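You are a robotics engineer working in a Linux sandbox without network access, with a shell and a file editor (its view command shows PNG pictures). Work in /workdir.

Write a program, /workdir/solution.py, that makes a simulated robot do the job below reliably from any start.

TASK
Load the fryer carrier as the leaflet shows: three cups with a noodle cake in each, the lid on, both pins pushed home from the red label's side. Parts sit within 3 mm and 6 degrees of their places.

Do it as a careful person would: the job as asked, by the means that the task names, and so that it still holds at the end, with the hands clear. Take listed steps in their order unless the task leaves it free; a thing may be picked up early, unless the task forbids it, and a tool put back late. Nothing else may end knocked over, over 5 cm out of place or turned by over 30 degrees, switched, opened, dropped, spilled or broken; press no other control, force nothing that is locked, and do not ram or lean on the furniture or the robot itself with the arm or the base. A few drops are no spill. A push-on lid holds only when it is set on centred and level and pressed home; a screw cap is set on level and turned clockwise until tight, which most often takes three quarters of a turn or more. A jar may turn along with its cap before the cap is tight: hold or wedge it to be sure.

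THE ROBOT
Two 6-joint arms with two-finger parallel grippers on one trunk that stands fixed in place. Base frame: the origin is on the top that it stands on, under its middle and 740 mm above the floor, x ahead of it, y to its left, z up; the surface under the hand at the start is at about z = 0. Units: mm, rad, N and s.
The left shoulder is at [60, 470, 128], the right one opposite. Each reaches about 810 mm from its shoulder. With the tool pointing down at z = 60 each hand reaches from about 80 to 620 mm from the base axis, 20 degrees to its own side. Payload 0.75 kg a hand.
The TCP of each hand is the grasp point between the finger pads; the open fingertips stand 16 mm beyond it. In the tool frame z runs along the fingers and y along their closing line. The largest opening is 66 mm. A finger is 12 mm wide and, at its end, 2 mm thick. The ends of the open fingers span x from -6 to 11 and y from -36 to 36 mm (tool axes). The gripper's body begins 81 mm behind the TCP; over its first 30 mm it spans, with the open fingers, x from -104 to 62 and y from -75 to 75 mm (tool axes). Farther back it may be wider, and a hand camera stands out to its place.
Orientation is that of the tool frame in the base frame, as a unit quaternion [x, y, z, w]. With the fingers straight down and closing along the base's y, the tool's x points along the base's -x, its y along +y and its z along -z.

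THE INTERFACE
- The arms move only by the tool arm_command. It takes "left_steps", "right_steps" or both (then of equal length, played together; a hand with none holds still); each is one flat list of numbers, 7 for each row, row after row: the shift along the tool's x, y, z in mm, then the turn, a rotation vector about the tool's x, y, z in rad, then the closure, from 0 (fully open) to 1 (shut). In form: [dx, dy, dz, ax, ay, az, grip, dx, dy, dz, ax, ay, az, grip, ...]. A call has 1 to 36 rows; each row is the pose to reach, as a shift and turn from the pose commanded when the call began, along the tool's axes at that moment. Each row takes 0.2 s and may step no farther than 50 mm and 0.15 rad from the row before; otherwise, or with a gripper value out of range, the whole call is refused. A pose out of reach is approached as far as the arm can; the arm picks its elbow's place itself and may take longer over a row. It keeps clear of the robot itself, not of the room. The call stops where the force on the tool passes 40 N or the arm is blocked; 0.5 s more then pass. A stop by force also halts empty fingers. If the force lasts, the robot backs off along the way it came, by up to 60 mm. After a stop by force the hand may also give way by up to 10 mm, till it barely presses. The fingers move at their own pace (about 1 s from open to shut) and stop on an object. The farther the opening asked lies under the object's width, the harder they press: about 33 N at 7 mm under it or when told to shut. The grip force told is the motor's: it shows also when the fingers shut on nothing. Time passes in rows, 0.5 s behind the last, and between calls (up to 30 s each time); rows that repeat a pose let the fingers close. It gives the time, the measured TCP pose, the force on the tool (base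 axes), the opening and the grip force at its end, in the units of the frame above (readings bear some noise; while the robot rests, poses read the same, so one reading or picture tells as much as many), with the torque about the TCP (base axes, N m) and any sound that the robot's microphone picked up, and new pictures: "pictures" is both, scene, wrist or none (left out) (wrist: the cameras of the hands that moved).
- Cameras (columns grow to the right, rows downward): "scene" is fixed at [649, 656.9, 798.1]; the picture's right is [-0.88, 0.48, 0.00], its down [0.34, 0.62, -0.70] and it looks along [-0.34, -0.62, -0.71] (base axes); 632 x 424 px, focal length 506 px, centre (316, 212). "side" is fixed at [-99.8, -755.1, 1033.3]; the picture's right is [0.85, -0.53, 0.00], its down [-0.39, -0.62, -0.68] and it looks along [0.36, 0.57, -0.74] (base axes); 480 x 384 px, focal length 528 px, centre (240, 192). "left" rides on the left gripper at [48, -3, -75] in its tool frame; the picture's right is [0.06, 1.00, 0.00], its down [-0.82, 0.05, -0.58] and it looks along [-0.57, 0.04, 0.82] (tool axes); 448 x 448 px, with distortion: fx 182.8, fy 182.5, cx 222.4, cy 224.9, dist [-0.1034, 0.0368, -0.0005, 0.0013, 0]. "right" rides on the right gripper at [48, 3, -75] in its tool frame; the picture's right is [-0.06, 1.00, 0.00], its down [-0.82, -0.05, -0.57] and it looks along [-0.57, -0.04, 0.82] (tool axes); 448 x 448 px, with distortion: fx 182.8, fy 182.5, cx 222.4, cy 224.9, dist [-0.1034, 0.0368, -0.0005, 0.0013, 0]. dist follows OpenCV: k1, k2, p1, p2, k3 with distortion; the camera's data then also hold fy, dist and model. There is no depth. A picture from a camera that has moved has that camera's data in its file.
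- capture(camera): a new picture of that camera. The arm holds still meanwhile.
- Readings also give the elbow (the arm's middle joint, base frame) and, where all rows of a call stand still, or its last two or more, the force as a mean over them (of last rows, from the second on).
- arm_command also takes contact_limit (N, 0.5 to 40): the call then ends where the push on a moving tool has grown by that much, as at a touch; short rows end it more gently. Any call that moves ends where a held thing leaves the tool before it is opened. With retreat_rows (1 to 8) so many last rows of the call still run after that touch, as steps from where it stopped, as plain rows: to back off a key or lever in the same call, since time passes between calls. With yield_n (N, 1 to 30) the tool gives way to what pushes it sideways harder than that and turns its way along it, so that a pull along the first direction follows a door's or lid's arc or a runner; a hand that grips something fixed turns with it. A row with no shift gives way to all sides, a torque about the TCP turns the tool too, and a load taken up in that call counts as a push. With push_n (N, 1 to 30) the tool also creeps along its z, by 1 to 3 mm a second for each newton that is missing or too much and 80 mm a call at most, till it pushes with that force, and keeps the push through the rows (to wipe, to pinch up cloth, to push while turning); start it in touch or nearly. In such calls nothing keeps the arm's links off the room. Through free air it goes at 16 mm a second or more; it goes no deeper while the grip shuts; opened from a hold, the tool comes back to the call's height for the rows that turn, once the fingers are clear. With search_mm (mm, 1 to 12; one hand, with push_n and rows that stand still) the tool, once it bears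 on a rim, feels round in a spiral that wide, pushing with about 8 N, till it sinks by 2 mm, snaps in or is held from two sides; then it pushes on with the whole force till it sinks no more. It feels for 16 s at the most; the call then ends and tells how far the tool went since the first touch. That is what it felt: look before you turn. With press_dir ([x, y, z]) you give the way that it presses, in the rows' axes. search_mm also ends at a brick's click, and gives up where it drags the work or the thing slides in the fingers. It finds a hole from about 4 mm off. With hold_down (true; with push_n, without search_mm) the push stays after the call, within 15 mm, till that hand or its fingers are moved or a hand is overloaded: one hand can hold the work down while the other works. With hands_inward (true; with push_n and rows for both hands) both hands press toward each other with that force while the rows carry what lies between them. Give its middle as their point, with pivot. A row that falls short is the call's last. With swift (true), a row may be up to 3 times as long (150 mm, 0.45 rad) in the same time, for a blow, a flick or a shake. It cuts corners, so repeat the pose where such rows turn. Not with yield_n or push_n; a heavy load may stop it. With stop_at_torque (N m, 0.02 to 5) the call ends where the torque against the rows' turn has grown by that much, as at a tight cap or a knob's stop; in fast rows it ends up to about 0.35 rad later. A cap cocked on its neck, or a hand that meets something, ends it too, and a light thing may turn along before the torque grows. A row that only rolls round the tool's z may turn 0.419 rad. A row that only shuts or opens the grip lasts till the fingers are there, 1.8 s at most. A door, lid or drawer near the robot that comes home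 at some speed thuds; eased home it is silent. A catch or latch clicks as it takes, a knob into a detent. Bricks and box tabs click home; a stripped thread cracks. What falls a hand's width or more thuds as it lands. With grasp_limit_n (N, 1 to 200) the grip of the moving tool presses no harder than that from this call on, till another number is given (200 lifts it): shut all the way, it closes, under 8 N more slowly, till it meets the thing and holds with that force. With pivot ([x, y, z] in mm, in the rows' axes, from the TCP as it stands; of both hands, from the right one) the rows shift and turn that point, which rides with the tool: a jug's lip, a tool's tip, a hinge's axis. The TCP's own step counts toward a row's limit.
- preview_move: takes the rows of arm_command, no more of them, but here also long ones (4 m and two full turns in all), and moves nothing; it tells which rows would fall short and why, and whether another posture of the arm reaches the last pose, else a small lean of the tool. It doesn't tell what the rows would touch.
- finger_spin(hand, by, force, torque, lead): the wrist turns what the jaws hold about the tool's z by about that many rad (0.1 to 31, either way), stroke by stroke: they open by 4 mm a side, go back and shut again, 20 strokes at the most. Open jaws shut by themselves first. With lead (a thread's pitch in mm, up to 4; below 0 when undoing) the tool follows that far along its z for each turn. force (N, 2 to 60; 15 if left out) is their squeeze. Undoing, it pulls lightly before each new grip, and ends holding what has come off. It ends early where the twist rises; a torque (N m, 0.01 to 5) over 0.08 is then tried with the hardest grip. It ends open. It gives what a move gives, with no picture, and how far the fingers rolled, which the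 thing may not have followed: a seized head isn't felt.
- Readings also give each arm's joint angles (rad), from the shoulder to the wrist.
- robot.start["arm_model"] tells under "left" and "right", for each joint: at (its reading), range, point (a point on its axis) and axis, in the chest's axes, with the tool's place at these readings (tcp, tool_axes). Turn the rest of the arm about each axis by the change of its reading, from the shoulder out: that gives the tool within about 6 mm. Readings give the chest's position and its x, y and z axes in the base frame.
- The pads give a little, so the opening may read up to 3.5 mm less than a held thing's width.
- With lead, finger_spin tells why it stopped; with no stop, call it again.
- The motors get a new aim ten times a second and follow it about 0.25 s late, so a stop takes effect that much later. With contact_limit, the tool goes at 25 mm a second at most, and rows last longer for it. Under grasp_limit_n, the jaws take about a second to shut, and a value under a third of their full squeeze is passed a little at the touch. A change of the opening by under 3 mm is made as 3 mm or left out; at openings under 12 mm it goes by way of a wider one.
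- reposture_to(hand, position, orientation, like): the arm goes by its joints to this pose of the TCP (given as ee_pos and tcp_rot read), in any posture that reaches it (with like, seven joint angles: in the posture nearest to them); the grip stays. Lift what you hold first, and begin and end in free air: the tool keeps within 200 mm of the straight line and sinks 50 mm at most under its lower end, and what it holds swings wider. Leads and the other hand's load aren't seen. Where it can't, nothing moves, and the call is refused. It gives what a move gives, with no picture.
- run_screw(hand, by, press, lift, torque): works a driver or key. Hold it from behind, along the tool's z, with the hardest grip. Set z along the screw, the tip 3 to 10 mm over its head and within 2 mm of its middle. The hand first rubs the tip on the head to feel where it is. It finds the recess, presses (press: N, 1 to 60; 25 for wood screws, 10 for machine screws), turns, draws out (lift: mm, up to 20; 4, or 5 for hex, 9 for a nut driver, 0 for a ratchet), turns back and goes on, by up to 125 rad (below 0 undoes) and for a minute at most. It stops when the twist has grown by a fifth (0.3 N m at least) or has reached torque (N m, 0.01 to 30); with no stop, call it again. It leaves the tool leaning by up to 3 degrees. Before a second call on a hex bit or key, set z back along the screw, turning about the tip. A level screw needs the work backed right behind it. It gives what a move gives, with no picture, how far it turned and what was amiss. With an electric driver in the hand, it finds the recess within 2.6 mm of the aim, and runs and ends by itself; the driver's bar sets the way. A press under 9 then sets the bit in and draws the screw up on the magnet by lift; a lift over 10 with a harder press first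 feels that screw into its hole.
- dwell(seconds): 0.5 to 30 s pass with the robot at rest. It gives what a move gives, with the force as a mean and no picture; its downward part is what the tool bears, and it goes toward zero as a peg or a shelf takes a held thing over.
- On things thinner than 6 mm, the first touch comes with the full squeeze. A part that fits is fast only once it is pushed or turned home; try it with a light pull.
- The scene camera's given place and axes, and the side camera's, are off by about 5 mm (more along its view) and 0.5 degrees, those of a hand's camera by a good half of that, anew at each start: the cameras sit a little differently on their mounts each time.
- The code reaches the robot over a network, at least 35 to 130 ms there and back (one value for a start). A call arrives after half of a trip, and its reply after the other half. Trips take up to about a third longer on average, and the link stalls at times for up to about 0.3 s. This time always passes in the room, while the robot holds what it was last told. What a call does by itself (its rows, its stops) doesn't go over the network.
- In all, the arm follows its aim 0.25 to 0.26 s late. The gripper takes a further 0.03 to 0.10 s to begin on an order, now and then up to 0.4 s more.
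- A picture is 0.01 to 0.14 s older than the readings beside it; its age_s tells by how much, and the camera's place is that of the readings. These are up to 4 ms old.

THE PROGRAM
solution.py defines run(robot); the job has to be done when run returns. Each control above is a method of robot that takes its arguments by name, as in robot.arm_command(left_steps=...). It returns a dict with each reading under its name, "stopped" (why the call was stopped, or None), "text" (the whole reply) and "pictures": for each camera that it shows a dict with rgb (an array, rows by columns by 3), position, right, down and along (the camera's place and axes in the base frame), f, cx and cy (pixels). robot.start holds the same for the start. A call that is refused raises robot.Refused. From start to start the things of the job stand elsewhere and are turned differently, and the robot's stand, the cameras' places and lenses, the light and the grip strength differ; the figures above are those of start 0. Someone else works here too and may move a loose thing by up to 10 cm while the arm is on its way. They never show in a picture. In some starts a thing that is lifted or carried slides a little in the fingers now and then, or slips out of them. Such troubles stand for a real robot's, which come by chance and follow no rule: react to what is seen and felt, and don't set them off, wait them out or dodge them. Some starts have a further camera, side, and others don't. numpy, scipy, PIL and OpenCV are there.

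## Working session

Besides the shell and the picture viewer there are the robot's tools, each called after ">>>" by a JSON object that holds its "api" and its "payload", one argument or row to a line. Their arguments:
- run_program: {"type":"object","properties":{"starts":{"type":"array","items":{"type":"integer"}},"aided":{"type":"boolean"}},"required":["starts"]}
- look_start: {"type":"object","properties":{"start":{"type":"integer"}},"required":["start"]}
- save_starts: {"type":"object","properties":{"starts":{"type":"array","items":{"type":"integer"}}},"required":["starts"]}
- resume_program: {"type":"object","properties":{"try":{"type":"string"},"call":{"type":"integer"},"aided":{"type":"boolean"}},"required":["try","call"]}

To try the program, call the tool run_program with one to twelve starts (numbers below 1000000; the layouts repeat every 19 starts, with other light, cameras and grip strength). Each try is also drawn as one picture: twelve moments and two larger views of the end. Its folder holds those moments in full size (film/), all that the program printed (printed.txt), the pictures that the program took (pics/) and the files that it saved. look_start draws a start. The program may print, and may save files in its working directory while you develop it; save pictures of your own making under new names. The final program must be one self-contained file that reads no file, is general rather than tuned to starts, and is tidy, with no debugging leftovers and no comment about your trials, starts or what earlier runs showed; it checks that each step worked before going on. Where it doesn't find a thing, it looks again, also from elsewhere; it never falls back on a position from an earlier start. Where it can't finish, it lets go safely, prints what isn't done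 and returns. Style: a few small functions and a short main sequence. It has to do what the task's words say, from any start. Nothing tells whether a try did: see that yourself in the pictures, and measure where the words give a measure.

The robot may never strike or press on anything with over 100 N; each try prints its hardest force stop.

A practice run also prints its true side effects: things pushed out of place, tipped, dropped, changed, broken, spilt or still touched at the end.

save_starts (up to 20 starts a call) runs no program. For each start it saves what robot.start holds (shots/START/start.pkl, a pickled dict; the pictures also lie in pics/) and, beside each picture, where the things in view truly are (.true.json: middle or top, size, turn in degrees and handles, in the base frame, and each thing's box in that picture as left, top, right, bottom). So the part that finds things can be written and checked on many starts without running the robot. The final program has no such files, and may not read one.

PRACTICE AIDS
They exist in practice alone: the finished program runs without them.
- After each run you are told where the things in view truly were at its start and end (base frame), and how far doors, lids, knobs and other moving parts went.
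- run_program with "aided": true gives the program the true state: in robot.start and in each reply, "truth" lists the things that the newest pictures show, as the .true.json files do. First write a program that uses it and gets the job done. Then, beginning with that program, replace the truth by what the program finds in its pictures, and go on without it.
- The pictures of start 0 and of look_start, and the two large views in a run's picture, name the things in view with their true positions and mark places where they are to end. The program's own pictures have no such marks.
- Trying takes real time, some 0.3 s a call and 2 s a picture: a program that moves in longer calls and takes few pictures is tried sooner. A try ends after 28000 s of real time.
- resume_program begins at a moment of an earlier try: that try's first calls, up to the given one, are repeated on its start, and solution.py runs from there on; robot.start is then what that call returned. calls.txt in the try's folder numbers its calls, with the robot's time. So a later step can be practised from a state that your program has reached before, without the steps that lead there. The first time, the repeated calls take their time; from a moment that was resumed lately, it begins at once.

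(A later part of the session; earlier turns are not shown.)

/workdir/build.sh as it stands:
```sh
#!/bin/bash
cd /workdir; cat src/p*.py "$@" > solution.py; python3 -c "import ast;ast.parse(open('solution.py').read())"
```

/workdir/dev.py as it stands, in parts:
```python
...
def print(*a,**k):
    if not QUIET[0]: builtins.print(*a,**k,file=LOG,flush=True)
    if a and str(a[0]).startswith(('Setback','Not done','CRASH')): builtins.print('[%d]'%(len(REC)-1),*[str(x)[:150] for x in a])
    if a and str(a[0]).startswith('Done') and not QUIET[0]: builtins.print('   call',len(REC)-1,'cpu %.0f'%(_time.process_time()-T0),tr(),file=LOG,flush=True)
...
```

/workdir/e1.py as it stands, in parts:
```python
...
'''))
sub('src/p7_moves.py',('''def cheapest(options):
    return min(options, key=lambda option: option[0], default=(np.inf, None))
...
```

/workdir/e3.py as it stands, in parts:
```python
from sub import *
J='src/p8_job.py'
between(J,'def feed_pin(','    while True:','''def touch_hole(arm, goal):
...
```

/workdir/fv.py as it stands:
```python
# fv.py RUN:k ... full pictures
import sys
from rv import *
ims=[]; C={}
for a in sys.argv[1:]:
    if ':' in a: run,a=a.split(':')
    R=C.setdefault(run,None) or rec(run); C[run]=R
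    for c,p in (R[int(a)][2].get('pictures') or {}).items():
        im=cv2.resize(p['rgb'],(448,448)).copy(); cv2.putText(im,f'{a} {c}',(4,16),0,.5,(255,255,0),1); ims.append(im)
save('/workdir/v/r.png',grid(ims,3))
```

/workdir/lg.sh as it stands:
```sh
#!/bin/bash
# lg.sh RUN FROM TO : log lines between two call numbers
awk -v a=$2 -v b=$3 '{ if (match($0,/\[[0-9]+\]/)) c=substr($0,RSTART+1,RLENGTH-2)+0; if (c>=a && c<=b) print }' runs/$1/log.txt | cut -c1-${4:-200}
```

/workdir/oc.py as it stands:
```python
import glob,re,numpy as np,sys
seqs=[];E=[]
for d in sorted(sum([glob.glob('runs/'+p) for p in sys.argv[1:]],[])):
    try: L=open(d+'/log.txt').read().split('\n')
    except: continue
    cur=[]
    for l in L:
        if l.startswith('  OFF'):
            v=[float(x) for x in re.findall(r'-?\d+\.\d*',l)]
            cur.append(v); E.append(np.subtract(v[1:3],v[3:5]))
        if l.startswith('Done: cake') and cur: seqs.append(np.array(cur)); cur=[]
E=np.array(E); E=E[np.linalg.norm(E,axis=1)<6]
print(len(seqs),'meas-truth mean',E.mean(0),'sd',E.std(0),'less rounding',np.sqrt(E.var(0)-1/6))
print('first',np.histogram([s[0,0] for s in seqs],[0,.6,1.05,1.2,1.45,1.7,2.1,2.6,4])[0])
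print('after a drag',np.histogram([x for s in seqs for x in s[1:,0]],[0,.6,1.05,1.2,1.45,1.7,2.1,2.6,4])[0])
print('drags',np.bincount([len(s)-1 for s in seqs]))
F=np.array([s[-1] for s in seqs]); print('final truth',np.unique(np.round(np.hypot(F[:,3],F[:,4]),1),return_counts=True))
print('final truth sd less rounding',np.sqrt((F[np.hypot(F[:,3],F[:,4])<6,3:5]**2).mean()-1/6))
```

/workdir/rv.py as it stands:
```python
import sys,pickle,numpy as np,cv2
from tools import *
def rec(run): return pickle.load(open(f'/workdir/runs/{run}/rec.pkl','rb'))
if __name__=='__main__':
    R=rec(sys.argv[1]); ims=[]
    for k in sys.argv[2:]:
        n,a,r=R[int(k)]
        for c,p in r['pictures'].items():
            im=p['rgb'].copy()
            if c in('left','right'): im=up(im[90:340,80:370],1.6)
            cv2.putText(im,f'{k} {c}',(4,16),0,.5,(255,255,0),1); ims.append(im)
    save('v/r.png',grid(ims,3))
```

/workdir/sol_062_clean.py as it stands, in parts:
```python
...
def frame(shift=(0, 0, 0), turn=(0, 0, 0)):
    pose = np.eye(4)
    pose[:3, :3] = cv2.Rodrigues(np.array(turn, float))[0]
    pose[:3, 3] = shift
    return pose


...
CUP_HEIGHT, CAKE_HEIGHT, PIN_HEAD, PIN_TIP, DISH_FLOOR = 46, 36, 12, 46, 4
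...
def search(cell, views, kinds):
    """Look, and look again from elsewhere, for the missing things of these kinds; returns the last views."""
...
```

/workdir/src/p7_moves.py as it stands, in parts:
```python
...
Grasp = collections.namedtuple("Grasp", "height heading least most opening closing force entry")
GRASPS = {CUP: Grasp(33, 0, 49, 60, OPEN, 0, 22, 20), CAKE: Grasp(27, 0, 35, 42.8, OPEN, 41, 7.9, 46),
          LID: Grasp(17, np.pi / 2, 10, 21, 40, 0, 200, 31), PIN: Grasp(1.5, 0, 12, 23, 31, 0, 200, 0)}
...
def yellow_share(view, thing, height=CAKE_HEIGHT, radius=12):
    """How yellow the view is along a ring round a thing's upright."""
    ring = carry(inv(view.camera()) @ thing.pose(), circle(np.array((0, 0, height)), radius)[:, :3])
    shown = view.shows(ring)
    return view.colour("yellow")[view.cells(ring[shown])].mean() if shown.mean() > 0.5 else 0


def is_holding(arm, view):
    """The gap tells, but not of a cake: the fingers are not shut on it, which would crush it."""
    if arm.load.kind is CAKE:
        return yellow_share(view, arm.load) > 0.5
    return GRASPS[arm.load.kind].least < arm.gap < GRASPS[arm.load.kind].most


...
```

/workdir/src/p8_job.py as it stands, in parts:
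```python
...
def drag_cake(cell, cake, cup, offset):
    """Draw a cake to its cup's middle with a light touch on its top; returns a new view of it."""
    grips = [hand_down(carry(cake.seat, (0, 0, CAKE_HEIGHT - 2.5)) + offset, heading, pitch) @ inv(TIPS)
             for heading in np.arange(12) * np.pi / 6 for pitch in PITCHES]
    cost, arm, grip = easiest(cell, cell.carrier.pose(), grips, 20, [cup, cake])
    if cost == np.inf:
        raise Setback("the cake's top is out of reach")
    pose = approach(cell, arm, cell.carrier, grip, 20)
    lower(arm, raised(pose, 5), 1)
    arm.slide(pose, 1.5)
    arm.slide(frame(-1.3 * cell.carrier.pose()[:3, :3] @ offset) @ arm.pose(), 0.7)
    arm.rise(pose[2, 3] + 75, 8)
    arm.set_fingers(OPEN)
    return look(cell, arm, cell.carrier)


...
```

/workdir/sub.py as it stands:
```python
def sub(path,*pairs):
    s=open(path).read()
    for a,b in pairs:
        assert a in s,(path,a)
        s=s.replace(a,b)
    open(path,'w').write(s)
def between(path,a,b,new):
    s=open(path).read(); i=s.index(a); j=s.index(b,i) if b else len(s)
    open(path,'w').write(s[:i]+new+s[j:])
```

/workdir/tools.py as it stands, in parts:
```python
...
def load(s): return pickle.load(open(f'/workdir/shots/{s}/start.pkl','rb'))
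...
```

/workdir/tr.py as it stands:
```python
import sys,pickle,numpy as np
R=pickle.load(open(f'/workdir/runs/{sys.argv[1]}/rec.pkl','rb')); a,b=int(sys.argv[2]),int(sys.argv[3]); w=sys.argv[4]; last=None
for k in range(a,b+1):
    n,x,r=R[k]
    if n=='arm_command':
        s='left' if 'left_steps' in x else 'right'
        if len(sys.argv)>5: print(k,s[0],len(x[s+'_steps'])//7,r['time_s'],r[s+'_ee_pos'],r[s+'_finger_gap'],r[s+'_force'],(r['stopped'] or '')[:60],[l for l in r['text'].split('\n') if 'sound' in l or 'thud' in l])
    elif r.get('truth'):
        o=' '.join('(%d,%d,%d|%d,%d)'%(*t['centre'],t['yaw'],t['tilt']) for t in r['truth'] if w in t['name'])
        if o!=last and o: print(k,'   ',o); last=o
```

```bash
cd /workdir && python3 oc.py '063_*'; grep "OFF\|^Done: cake\|   call" runs/063_start225/log.txt | cut -c1-260 | tail -18; python3 tr.py 063_start225 340 607 noodle; for x in 210:222 213:225 213:365 225:170 214:89; do r=063_start${x%:*}; k=${x#*:}; echo == $r; ./lg.sh $r $((k-5)) $((k+1)) 150 | tail -9; done
```

```text
30 meas-truth mean [0.03181818 0.06060606] sd [0.63536177 0.53679147] less rounding [0.48684485 0.34853755]
first [ 2  0  2  1  3 10 12  0]
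after a drag [7 8 6 2 8 2 2 1]
drags [ 4 16 10]
final truth (array([0. , 1. , 1.4, 2. , 2.2]), array([ 4, 17,  4,  2,  3]))
final truth sd less rounding 0.7958224257542215
   call 114 cpu 49 rier(212,117,43|-101,0) cup(127,63,31|-53,0) cup(139,130,31|-67,0)
   call 153 cpu 54 rier(212,117,43|-101,0) cup(127,63,31|-53,0) cup(152,197,31|-169,0) cup(139,130,31|-67,0)
  OFF [257] 1.1 [ 0.3 -1.1] [ 0. -2.]
Done: cake 1
   call 257 cpu 75 rier(212,117,43|-101,0) cup(126,64,31|-56,0) cup(152,197,31|-169,0) cup(139,130,31|-67,0) cake(126,62,30|59,0)
  OFF [282] 2.5 [-1.7  1.9] [-2.  1.]
  OFF [300] 3.0 [-0.1 -3. ] [-1. -3.]
  OFF [318] 1.4 [-0.8  1.2] [-1.  2.]
Done: cake 2
   call 318 cpu 83 rier(212,117,43|-101,0) cup(126,64,31|-56,0) cake(138,132,30|23,0) cup(152,197,31|-169,0) cup(139,130,31|-66,0) cake(126,62,30|59,0)
  OFF [369] 2.1 [1.8 1.2] [2. 1.]
  OFF [383] 2.1 [ 1.2 -1.8] [ 0. -2.]
  OFF [397] 0.7 [ 0.4 -0.6] [0. 0.]
Done: cake 3
   call 397 cpu 113 rier(212,117,43|-101,0) cup(126,64,31|-56,0) cake(138,132,30|23,0) cup(152,197,31|-166,0) cake(152,197,30|64,0) cup(139,130,31|-66,0) cake(126,62,30|59,0)
   call 426 cpu 115 rier(212,117,43|-101,0) cup(126,64,31|-56,0) cake(138,132,30|23,0) cup(152,197,31|-166,0) cake(152,197,30|64,0) cup(139,130,31|-66,0) cake(126,62,30|59,0) lid(139,130,70|79,0)
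   call 532 cpu 175 rier(231,93,43|-101,0) cup(145,40,31|-56,0) cake(156,109,30|23,0) cup(170,174,31|-166,0) cake(170,174,30|64,0) cup(157,107,31|-66,0) cake(144,39,30|58,0) lid(158,106,70|79,0) pin(134,-3,67|-101,0)
   call 605 cpu 185 rier(228,95,43|-100,0) cup(143,41,31|-55,0) cake(153,110,30|24,0) cup(166,175,31|-165,0) cake(166,175,30|65,0) cup(154,107,31|-65,0) cake(143,39,30|60,0) lid(155,107,70|81,0) pin(170,219,67|-100,0) pin(133,-2,67|-100,0)
346     (138,132,30|23,0) (251,1,18|119,0) (126,62,30|59,0)
356     (138,132,30|23,0) (251,0,18|121,0) (126,62,30|59,0)
360     (138,132,30|23,0) (151,198,151|65,0) (126,62,30|59,0)
362     (138,132,30|23,0) (151,196,85|65,0) (126,62,30|59,0)
364     (138,132,30|23,0) (152,196,74|65,0) (126,62,30|59,0)
369     (138,132,30|23,0) (154,199,30|64,0) (126,62,30|59,0)
383     (138,132,30|23,0) (152,195,30|64,0) (126,62,30|59,0)
397     (138,132,30|23,0) (152,197,30|64,0) (126,62,30|59,0)
444     (158,108,30|23,0) (171,173,30|64,0) (146,38,30|59,0)
512     (158,108,30|23,0) (171,173,30|64,0) (147,38,30|59,0)
522     (158,108,30|23,0) (171,173,30|64,0) (146,38,30|59,0)
532     (156,109,30|23,0) (170,174,30|64,0) (144,39,30|58,0)
605     (153,110,30|24,0) (166,175,30|65,0) (143,39,30|60,0)
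== 063_start210
  fit 140 [218] meas cake 0.77 len 208 moved [0.2 0.  1.8] [-3.3 -0.5  0. ] at [ 245.3 -168.     5.8]
  fit 141 [218] meas cake 0.77 len 211 moved [ 1.  -2.9  0.7] [-9.9 -2.4  0.1] at [ 246.1 -170.8    4.7]
  yellow 0 0.98
  load [218] cake ref [-0.9  0.  -0.2] [-0.  -0.2  0. ]
  fit 142 [222] meas cake 0.30 len 252 moved [ 1.5 23.3 19.1] [ 2.4 -0.2  0.1] at [329.7 213.8 148.2]
  fit 143 [222] meas cake 0.33 len 165 moved [ 0.3  7.  18.7] [13.5 -0.5  0. ] at [328.5 197.4 147.9]
Setback: the cake has slipped
  yellow 0 0.27
== 063_start213
  fit 135 [221] meas cake 0.77 len 194 moved [1.2 1.  1.2] [-0.2 -1.  -0. ] at [ 357.5 -165.1    5.2]
  fit 136 [221] meas cake 0.78 len 192 moved [1.5 1.3 2.2] [ 6.2 -7.1 -0.1] at [ 357.8 -164.8    6.2]
  yellow 0 0.98
  load [221] cake ref [-1.2 -0.  -0.2] [ 0.1 -0.1 -0. ]
  fit 137 [225] meas cake 0.25 len 307 moved [ -2.1 -39.   50.2] [-0.8  2.5  0.3] at [269.5   8.7 182.7]
  fit 138 [225] meas cake 0.15 len 204 moved [ -0.6 -44.2  52.7] [-30.    1.7   0.2] at [270.9   3.6 185.1]
Setback: the cake has slipped
  yellow 0 0.00
== 063_start213
  fit 251 [361] meas cake 0.77 len 210 moved [ 1.1 -0.8  0.6] [-1.  -1.9  0. ] at [ 372.5 -165.7    4.6]
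  fit 252 [361] meas cake 0.78 len 208 moved [ 3.1 -1.9 -0.5] [-3.4 -5.7  0. ] at [ 374.5 -166.9    3.5]
  yellow 0 0.95
  load [361] cake ref [-0.7 -0.  -0.1] [ 0.  -0.1 -0. ]
  fit 253 [365] meas cake 0.77 len 218 moved [ 1.6  2.1 -6.8] [ 1.7 -1.1  0. ] at [274.2 116.1 129.1]
  fit 254 [365] meas cake 0.78 len 212 moved [ 2.7  3.7 -7.8] [ 5.4 -3.6  0.1] at [275.3 117.7 128.1]
  yellow 0 0.33
Setback: the cake has slipped
  yellow 0 0.34
== 063_start225
  fit 111 [166] meas cake 0.77 len 198 moved [0.  0.1 1.3] [-0.1 -0.5  0. ] at [ 251.  -137.7    5.3]
  fit 112 [166] meas cake 0.77 len 196 moved [0.4 0.7 1.4] [ 4.2 -2.7  0. ] at [ 251.3 -137.1    5.4]
  yellow 0 0.95
  load [166] cake ref [-0.6  0.  -0.1] [ 0.  -0.1 -0. ]
  fit 113 [170] meas cake 0.19 len 304 moved [ -7.3 -38.9  49.7] [-3.3 -0.1 -0. ] at [122.3  23.3 181.1]
  fit 114 [170] meas cake 0.02 len 198 moved [-0.7 -3.4  9.7] [ 1.9 -0.5  0. ] at [128.9  58.8 141.1]
Setback: the cake has slipped
  yellow 0 0.00
== 063_start214
  feel [87] True 3 [ 0.5 -0.2  2.9] [ 0.3 -0.2 -0.2] [-0.2, 0.5, 14.9]
  lower [88] True 1 [0.4 0.3 2.5] [ 0.2 -0.1  0. ] [-1.1, -0.6, 13.9]
  fit 80 [89] meas cup 0.63 len 453 moved [0.2 0.1 3.7] [ 0.7 -1.4  0. ] at [358.7 -70.6  12.1]
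  fit 81 [89] meas cup 0.72 len 435 moved [1.4 2.3 5.6] [10.9 -6.1 -0.1] at [359.9 -68.4  14. ]
  load [89] cup  [ 0.1  0.2 -3.5] [ 0.8 -1.1 -0.1]
Setback: the cup doesn't go in
```

```bash
cd /workdir && cat > cs2.py <<'E'
import glob,re,pickle,numpy as np,sys
rows=[]
for d in sorted(sum([glob.glob('runs/'+p) for p in sys.argv[1:]],[])):
    try: L=open(d+'/log.txt').read().split('\n'); R=pickle.load(open(d+'/rec.pkl','rb'))
    except: continue
    for i,l in enumerate(L):
        m=re.match(r'  load \[(\d+)\] (\w+) ref',l)
        if not m: continue
        k=int(m[1]); side=R[k][1]['camera']; r=R[k-1][2]
        pick=[x for x in L[:i] if x.startswith('PICK')][-1]
        out='ok'
        for x in L[i+1:]:
            if x.startswith(('Done','PICK','  OFF')): break
            if x.startswith('Setback'): out=x[9:70]; break
        nxt=[R[j][2][side+'_finger_gap'] for j in range(k+1,k+4)]; nf=[R[j][2][side+'_finger_force'] for j in range(k+1,k+4)]
        rows.append((d[5:],k,m[2],side,re.search(r'pitch (\S+)',pick)[1],r[side+'_finger_gap'],r[side+'_finger_force'],nxt,nf,out))
pickle.dump(rows,open('cs2.pkl','wb'))
for kind in('cup','cake','lid','pin'):
    K=[r for r in rows if r[2]==kind]; print(kind,len(K),'left',sum('left the' in r[-1] or 'held' in r[-1] for r in K),'slipped',sum('slipped' in r[-1] for r in K))
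for r in rows:
    if r[2]=='cake' and r[-1]!='ok': print(*r[:2],*r[3:-1],r[-1][:45])
K=[r for r in rows if r[2]=='cake' and r[-1]=='ok']
print(np.percentile([r[5] for r in K],[0,10,50,90,100]),np.percentile([r[6] for r in K],[0,10,50,90,100]),np.percentile([r[8][1] for r in K],[0,10,50,90,100]))
print(np.unique([r[4] for r in K],return_counts=True))
E
python3 cs2.py '04[4-9]_*' '05[0-3]*' '05[89]*' '06*'
```

```text
Traceback (most recent call last):
  File "/workdir/cs2.py", line 15, in <module>
    nxt=[R[j][2][side+'_finger_gap'] for j in range(k+1,k+4)]; nf=[R[j][2][side+'_finger_force'] for j in range(k+1,k+4)]
         ~~~~~~~^^^^^^^^^^^^^^^^^^^^
KeyError: 'right_finger_gap'
```

```bash
cd /workdir && sed -i "s/R\[j\]\[2\]\[side+'_finger_gap'\]/R[j][2].get(side+'_finger_gap')/; s/R\[j\]\[2\]\[side+'_finger_force'\]/R[j][2].get(side+'_finger_force')/; s/np.percentile(\[r\[8\]\[1\] for r in K\]/np.percentile([r[8][1] for r in K if r[8][1] is not None]/" cs2.py; python3 cs2.py '04[4-9]_*' '05[0-3]*' '05[89]*' '06*'
```

```text
cup 245 left 8 slipped 0
cake 339 left 22 slipped 10
lid 71 left 1 slipped 0
pin 196 left 5 slipped 0
044_start123 150 left 0.45 40.6 2.7 [40.6, 40.6, 40.6] [2.3, 2.5, 1.3] the left arm stopped in row 2 (left hand): th
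044_start126 152 right 0.05 41.5 0.5 [40.9, None, 40.9] [0.6, None, 0.6] the right arm stopped in row 1 (right hand): 
044_start130 155 right 0.25 41.2 1.9 [41.2, 41.2, 41.2] [1.7, 2.0, 1.8] the right arm stopped in row 3 (right hand): 
045_start127 453 left 0.05 41.0 2.3 [41.2, 41.0, 41.2] [1.9, 1.7, 1.9] the left arm stopped in row 2 (left hand): th
046_start128 290 right 0.25 41.2 2.0 [41.1, None, 41.1] [2.2, None, 1.7] the right arm stopped in row 4 (right hand): 
047_start124 150 right 0.05 41.0 1.6 [40.8, None, 40.8] [1.7, None, 1.3] the right arm stopped in row 1 (right hand): 
047_start130 149 right 0.25 41.2 1.9 [41.2, 41.2, 41.2] [1.5, 1.3, 2.0] the right arm stopped in row 1 (right hand): 
048_start131 180 right 0.62 41.3 0.3 [41.3, 41.3, 41.3] [0.6, 0.0, 1.1] the cake has slipped
048_start139 229 right 0.25 41.1 1.9 [41.1, 41.1, 41.1] [2.2, 1.7, 2.3] the right arm stopped in row 3 (right hand): 
051_start137 184 right 0.25 40.9 2.5 [40.9, None, 40.9] [2.0, None, 3.0] the right arm stopped in row 1 (right hand): 
051_start138 200 right 0.25 41.6 2.0 [41.2, None, 41.2] [2.1, None, 2.1] the right arm stopped in row 1 (right hand): 
051_start142 251 left 0.05 41.2 1.8 [41.2, 41.2, 41.2] [1.4, 1.5, 1.8] the left arm stopped in row 3 (left hand): th
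051_start144 211 right 0.62 41.3 0.8 [41.3, 41.3, 41.0] [0.8, 0.5, 0.1] the cake has slipped
052_start150 278 right 0.25 41.1 2.5 [41.0, None, 41.0] [2.0, None, 1.7] the right arm stopped in row 1 (right hand): 
058_start156 182 right 0.25 40.5 2.4 [40.5, 40.5, 40.5] [2.8, 2.7, 2.9] the cake doesn't go in
058_start157 242 right 0.05 41.4 1.5 [41.4, 40.9, 40.9] [1.3, 0.1, 0.1] the cake has slipped
058_start159 183 right 0.62 41.4 6.7 [41.4, 41.4, 41.4] [0.2, 0.9, 0.9] the cake has slipped
059_start162 156 right 0.05 41.4 0.7 [41.4, 41.4, 41.4] [0.0, 0.0, 0.0] the cake has slipped
059_start163 160 right 0.25 41.0 2.0 [41.0, None, 41.0] [1.9, None, 1.9] the right arm stopped in row 1 (right hand): 
059_start164 158 right 0.05 41.1 1.8 [41.1, None, 41.1] [1.8, None, 2.0] the right arm stopped in row 1 (right hand): 
059_start165 238 right 0.45 40.9 1.9 [40.9, 40.9, 40.9] [1.7, 2.0, 1.5] the right arm stopped in row 2 (right hand): 
059_start165 310 right 0.05 41.2 1.7 [41.2, None, 41.2] [1.7, None, 1.7] the right arm stopped in row 6 (right hand): 
059_start168 169 right 0.25 41.1 1.7 [41.1, None, 41.1] [1.4, None, 1.5] the right arm stopped in row 1 (right hand): 
059_start173 211 right 0.05 41.0 1.8 [41.0, None, 41.0] [1.6, None, 1.0] the right arm stopped in row 1 (right hand): 
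061_start172 151 right 0.45 41.0 1.8 [41.0, None, 41.0] [1.6, None, 1.9] the right arm stopped in row 1 (right hand): 
061_start175 222 right 0.62 39.0 4.1 [41.8, 41.8, 41.8] [0.0, 0.0, 0.1] the cake has slipped
061_start177 224 right 0.25 41.3 1.6 [41.3, 41.0, None] [1.5, 0.1, None] the right arm stopped in row 4 (right hand): 
063_start209 260 right 0.62 41.2 2.2 [41.1, None, 41.1] [1.8, None, 2.0] the right arm stopped in row 5 (right hand): 
063_start210 218 left 0.62 41.1 1.6 [41.4, 41.4, 41.4] [0.0, 0.0, 0.1] the cake has slipped
063_start212 206 right 0.25 41.3 1.4 [41.3, 41.3, 41.3] [1.6, 1.8, 1.3] the right arm stopped in row 14 (right hand):
063_start213 221 right 0.25 40.8 0.7 [40.8, 40.8, 40.8] [0.0, 0.1, 0.0] the cake has slipped
063_start213 361 right 0.62 41.5 1.2 [41.5, 41.5, 41.5] [0.6, 1.0, 1.4] the cake has slipped
063_start225 166 right 0.25 41.0 1.6 [41.2, 41.2, 41.2] [0.0, 0.0, 0.1] the cake has slipped
[38.1 40.5 41.  41.4 42. ] [ 0.   1.1  1.8  2.5 23.2] [0.1 1.1 1.7 2.3 3.4]
(array(['0.05', '0.25', '0.45', '0.62', '0.78', '0.97'], dtype='<U4'), array([109,  86,  40,  69,   1,   1]))
```

```bash
cd /workdir && for d in runs/0[0-3]*; do [ -f $d/solution.py ] && echo $d $(grep -o "CAKE: Grasp([^)]*)" $d/solution.py | head -1); done | awk '{k=$0; sub(/^[^ ]+ /,"",k); if(k!=p) print; p=k}' | grep Grasp; grep -il "crush\|broken\|spoil" runs/*/*.txt | head; cat ex2.py | head -40; python3 - <<'E'
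import pickle,numpy as np
rows=pickle.load(open('cs2.pkl','rb'))
K=np.array([(r[7][0],r[8][0]) for r in rows if r[2]=='cake' and r[8][0] is not None])
for g in np.arange(38,42.5,.5):
    s=K[(K[:,0]>=g)&(K[:,0]<g+.5),1]
    if len(s): print(g,len(s),np.round(np.percentile(s,[0,10,50,90,100]),1))
for r in rows:
    if r[2]=='cake' and 'slipped' in r[-1]:
        R=pickle.load(open(f'runs/{r[0]}/rec.pkl','rb')); k=r[1]; p=np.array(R[k-1][2][r[3]+'_ee_pos'])
        a=[t for t in R[k][2]['truth'] if 'noodle' in t['name']]; me=min(a,key=lambda t:np.linalg.norm(t['centre']-p))
        later={(*t['centre'],t['tilt']) for j in range(k+1,k+45) for t in R[j][2].get('truth') or [] if 'noodle' in t['name'] and R[j][0]=='capture' and t['centre'][2]<29}
        print(r[0],k,me['centre'],me['tilt'],[x for x in later if not any(tuple(t['centre'])==x[:3] for t in a)])
E
```

```text
runs/010_start0 CAKE: Grasp(27, 0, 40, OPEN, 3, 48)
runs/026_start86 CAKE: Grasp(27, 0, 42, OPEN, 42, 4, 46)
runs/037_start101 CAKE: Grasp(27, 0, 42, OPEN, 41, 4, 46)
runs/038_start114 CAKE: Grasp(27, 0, 35, 42.8, OPEN, 41, 4, 46)
LOG=[]
def tool(yaw,tilt=0):
    return Rot.from_euler('z',yaw,degrees=True).as_matrix()@np.diag([-1.,1,-1])@Rot.from_euler('y',-tilt,degrees=True).as_matrix()
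class B:
    def __init__(s,robot):
        s.robot=robot; s.r=robot.start; LOG.append(('start',None,s.r)); s.C={h:frame(s.r[h+'_ee_pos'],tool(0)) for h in('left','right')}; s.K={h:Kin(s.r,h) for h in s.C}
    def go(s,h,T,pics=None,grip=0,hold=1):
        D=inv(s.C[h])@T; d=D[:3,3]; w=Rot.from_matrix(D[:3,:3]).as_rotvec()
        n=int(max(2,np.ceil(np.linalg.norm(d)/25),np.ceil(np.linalg.norm(w)/.12)))
        rows=[[*(d*t),*(w*t),grip] for t in np.r_[np.arange(1,n+1)/n,[1]*hold]]
        s.r=s.robot.arm_command(**{h+'_steps':[float(x) for r in rows for x in r]},**({'pictures':pics} if pics else {}))
        s.C[h]=T; LOG.append((h,T,s.r))
        if s.r['stopped']: print(s.r['stopped'])
def run(robot):
    b=B(robot); rng=np.random.default_rng(1)
    tr=robot.start['truth']; c=[t for t in tr if t['name']=='fryer carrier'][0]
    a=np.radians(c['yaw']+90); c0=np.array(c['centre'][:2])-75*np.array([np.cos(a),np.sin(a)])
    b.go('right',frame([300,-470,250],tool(0)))
    for h,sg in (('left',1),('right',-1)):
        K=b.K[h]; sh=np.array([60,470*sg])
        b.go(h,frame([*(c0+[0,60*sg]),170],tool(0)),'wrist')
        for i in range(12):
            p=c0+[rng.uniform(-50,50),sg*rng.uniform(0,150)]; v=p-sh; p=sh+v*min(1,555/np.linalg.norm(v))
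            b.go(h,frame([*p,rng.uniform(125,200)],tool(rng.uniform(-90,30)*sg,rng.uniform(-8,15))),'wrist')
        p=c0+[10,70*sg]; v=p-sh; p=sh+v*min(1,530/np.linalg.norm(v)); T0=frame([*p,160],tool(0)); b.go(h,T0)
        q0=K.ik(T0,np.array(b.r[h+'_joint angles'])[J])
        if h=='left':
          for j in range(6):
            for k in (-1,1):
                q=q0.copy(); q[j]+=k*(.06 if j<3 else .12); b.go(h,K.fk(q)); b.go(h,T0,'wrist')
        for t in tr:
            if h=='left' and ('cup' in t['name'] or 'lid' in t['name'] or 'pin' in t['name']):
                p=np.array(t['centre'][:2]); v=p-sh
                if 150<np.linalg.norm(v)<570 and np.linalg.norm(p)>200:
                    b.go(h,frame([*p,220],tool(0))); b.go(h,frame([*p,120],tool(0)),'wrist'); b.go(h,frame([*p,220],tool(0)))
        for i in range(25):
            r=rng.uniform(220,570); a=-sg*rng.uniform(0,.9); 
            T=frame([*(sh+r*np.array([np.cos(a),np.sin(a)])),rng.uniform(130,220)],tool(rng.uniform(-60,60)))
            if T[0,3]>430 and T[1,3]<200: continue
            b.go(h,T)
39.5 1 [2.5 2.5 2.5 2.5 2.5]
40.0 21 [0.9 1.5 2.  2.6 3.1]
40.5 112 [0.  1.2 1.8 2.5 3.3]
41.0 185 [0.  0.9 1.7 2.2 3. ]
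41.5 19 [0.  0.7 1.7 2.2 2.7]
42.0 1 [4. 4. 4. 4. 4.]
048_start131 180 [302.0, -140.0, 22.0] 0 []
051_start144 211 [301.0, -296.0, 22.0] 0 [(332.0, -108.0, 18.0, 0)]
058_start157 242 [341.0, -266.0, 22.0] 0 [(346.0, -265.0, 22.0, 0)]
058_start159 183 [182.0, -169.0, 22.0] 0 []
059_start162 156 [248.0, -172.0, 22.0] 0 [(251.0, -168.0, 22.0, 0)]
061_start175 222 [303.0, -251.0, 22.0] 0 [(307.0, -244.0, 22.0, 0)]
063_start210 218 [255.0, -163.0, 22.0] 0 [(255.0, -161.0, 22.0, 0)]
063_start213 221 [355.0, -165.0, 22.0] 0 [(368.0, -165.0, 22.0, 0)]
063_start213 361 [368.0, -165.0, 22.0] 0 []
063_start225 166 [252.0, -136.0, 22.0] 0 [(254.0, -132.0, 22.0, 0)]
```

```bash
cd /workdir && python3 fv.py 063_start213:361 365 058_start159:183 187 048_start131:180 184; ./lg.sh 058_start159 184 190 150; ./lg.sh 048_start131 181 188 150; ./lg.sh 051_start144 212 218 150;  ./lg.sh 058_start157 243 250 150
```

```text
  fit 129 [187] meas cake 0.75 len 205 moved [-0.   1.8 -5.1] [ 3.1 -0.3 -0. ] at [325.7  88.5 131.5]
  fit 130 [187] meas cake 0.76 len 203 moved [ 0.3  5.3 -6.6] [13.  -0.1 -0.1] at [326.   92.1 130. ]
  yellow 0 0.45
Setback: the cake has slipped
  yellow 0 0.43
  fit 119 [184] meas cake 0.76 len 224 moved [ 0.5  1.5 -5.8] [ 2.5 -1.9  0. ] at [332.6 111.7 136.9]
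  fit 120 [184] meas cake 0.77 len 218 moved [ 2.   4.4 -7.2] [10.3 -5.1  0. ] at [334.1 114.6 135.5]
  yellow 0 0.34
Setback: the cake has slipped
  yellow 0 0.34
   [186] ['heard: thud']
   [214] ['heard: thud']
  fit 143 [215] meas cake 0.25 len 249 moved [ -2.6 -15.2  10. ] [-1.3 -0.7  0. ] at [284.8 137.6 142.2]
  fit 144 [215] meas cake 0.27 len 226 moved [ -2.6 -15.6  12.6] [-11.7   0.3  -0.1] at [284.9 137.2 144.8]
Setback: the cake has slipped
  yellow 0 0.00
   [244] ['heard: thud']
  fit 247 [246] meas cake 0.03 len 189 moved [ 0.  0. -0.] [0. 0. 0.] at [360.  -71.7 132.6]
  fit 248 [246] meas cake 0.03 len 189 moved [-0.1 -0.1  0. ] [-0.  0. -0.] at [359.9 -71.7 132.7]
Setback: the cake has slipped
  yellow 0 0.00
```

View /workdir/v/r.png

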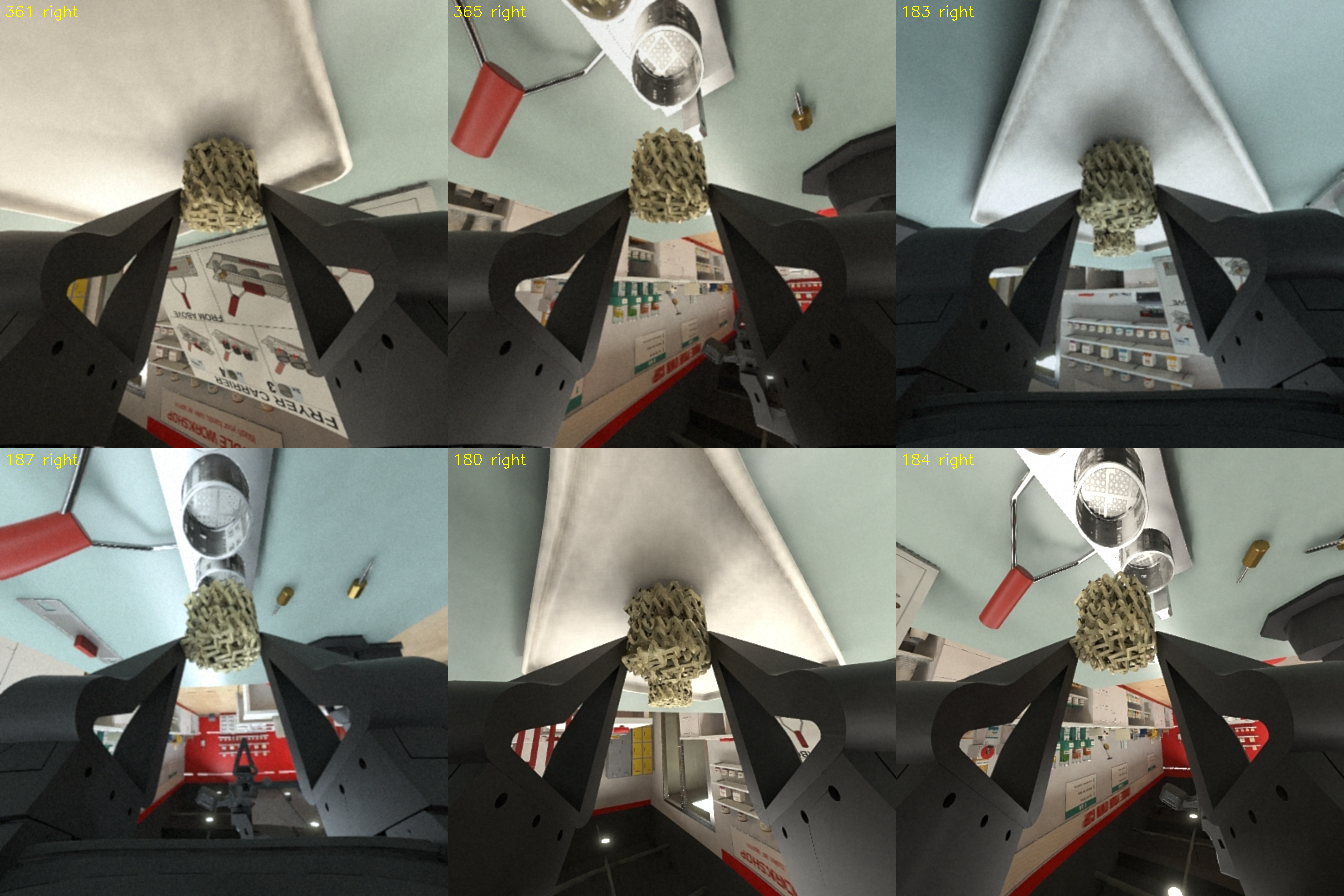

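```bash
cd /workdir && python3 - <<'E'
from sub import sub
sub('src/p7_moves.py',('return yellow_share(view, arm.load) > 0.5','return yellow_share(view, arm.load, CAKE_HEIGHT / 2) > 0.5'),('OPEN, 41, 7.9','OPEN, 40.5, 7.9'))
E
./lg.sh 063_start214 76 104 150 | grep -v "  fit"; python3 tr.py 063_start214 76 104 cup; grep -h "OFF" runs/063_*/log.txt | awk '{print}' | head -0; cat > dg.py <<'E'
import glob,re,numpy as np,sys
for d in sorted(sum([glob.glob('runs/'+p) for p in sys.argv[1:]],[])):
    L=open(d+'/log.txt').read().split('\n'); last=None
    for l in L:
        if l.startswith('  OFF'):
            v=np.array([float(x) for x in re.findall(r'-?\d+\.\d*',l)])
            if last is not None:
                u=last[1:3]/last[0]; print('%.1f/%.1f'%(v[1:3]@u,u[0]*v[2]-u[1]*v[1]),end=' ')
            last=v
        if l.startswith('Done'): last=None
E
python3 dg.py '05[89]*' '06[13]*'
```

```text
  load [76] cup  [ 0.2  0.1 -0.9] [-0.1  0.7 -0. ]
  load [78] cup  [ 0.2  0.1 -0.8] [ 0.1  0.5 -0. ]
  settle True 5 [-0.   0.2  0.4] [-0.1 -0.1  0.1]
  ENTRY a cup right 0.05 -0.2 0.1 0.2 0.1 0.0 0.0 -2.0 0.0
  feel [87] True 3 [ 0.5 -0.2  2.9] [ 0.3 -0.2 -0.2] [-0.2, 0.5, 14.9]
  lower [88] True 1 [0.4 0.3 2.5] [ 0.2 -0.1  0. ] [-1.1, -0.6, 13.9]
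  load [89] cup  [ 0.1  0.2 -3.5] [ 0.8 -1.1 -0.1]
Setback: the cup doesn't go in
  load [96] cup TURNED [ 4.2  0.1 -5.3] [  0.7 -12.9   0.1]
  load [98] cup  [ 0.1  0.  -0.3] [ 0.  -0.3  0. ]
  settle True 2 [ 0.3  0.1 -0.9] [-0.  -0.3 -0.4]
  ENTRY a cup right 0.19 0.1 -0.3 0.1 0.2 0.0 0.0 -0.8 2.0
  feel [102] True 1 [-0.5  0.3 -0.8] [0.  0.  0.1] [2.6, 4.2, 4.6]
  lower [103] True 1 [-0.2  0.   2.4] [-0.2  0.  -0.1] [3.2, 6.3, 8.4]
  load [104] cup  [ 0.2  0.1 -0.4] [ 0.  -0.3  0. ]
76     (114,87,23|-75,0) (358,-70,147|-89,1) (475,232,23|89,0)
78     (114,87,23|-75,0) (357,-70,62|-89,0) (475,232,23|89,0)
84     (114,87,23|-75,0) (357,-71,49|-89,0) (475,232,23|89,0)
89     (114,87,23|-75,0) (356,-72,37|-87,12) (475,232,23|89,0)
92     (114,87,23|-75,0) (358,-71,184|-87,12) (475,232,23|89,0)
96     (114,87,23|-75,0) (358,-73,143|-27,11) (475,232,23|89,0)
98     (114,87,23|-75,0) (358,-72,57|-27,2) (475,232,23|89,0)
101     (114,87,23|-75,0) (357,-70,49|-28,2) (475,232,23|89,0)
104     (114,87,23|-75,0) (357,-70,32|-27,1) (475,232,23|89,0)
0.9/0.5 0.3/0.6 1.0/0.3 0.9/0.5 0.7/1.5 1.3/-0.9 0.0/-0.5 1.1/0.1 -0.1/-0.5 0.9/0.7 2.1/0.0 0.5/-0.1 3.0/0.1 -1.0/0.6 0.3/-0.9 -1.2/0.8 0.6/-0.4 0.7/0.1 1.0/-0.5 0.9/-0.4 -0.1/0.7 0.4/-0.3 -1.2/-0.7 1.2/0.2 0.0/0.0 1.0/0.0 1.5/-0.0 0.5/-0.5 0.4/0.3 0.9/-0.6 0.0/0.0 -1.0/-0.5 -0.6/-0.3 1.1/-0.2 1.4/-0.2 0.9/-0.7 1.1/0.4 0.6/0.4 0.2/1.0 -0.3/-0.7 0.0/0.0 1.2/-1.7 0.1/0.5 0.4/0.4 1.5/-1.0 -0.3/0.4 -0.2/-1.0 0.0/0.0 0.6/-0.0 0.3/-0.4 1.0/-0.5 -1.1/1.1 0.5/-0.5 1.1/0.1 0.4/0.6 2.5/0.0 0.0/0.5 0.0/-0.0 0.7/0.1 1.7/0.5 1.5/-0.4 -0.9/-1.2 1.1/-0.2 -0.1/0.7 0.8/0.8 -0.1/-0.7 -1.3/0.8 -1.4/-0.5 1.4/0.7 0.8/-0.8 1.0/1.0 1.0/-0.5 1.4/0.3 1.5/0.0 0.4/0.2 -2.2/2.1 -1.2/-0.8 -0.0/-2.2 0.7/0.0 
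```

```bash
cd /workdir && python3 - <<'E'
from sub import sub
sub('src/p8_job.py',('frame(-1.3 * cell','frame(-1.45 * cell'))
E
./build.sh dev.py
```

```text
(no output)
```

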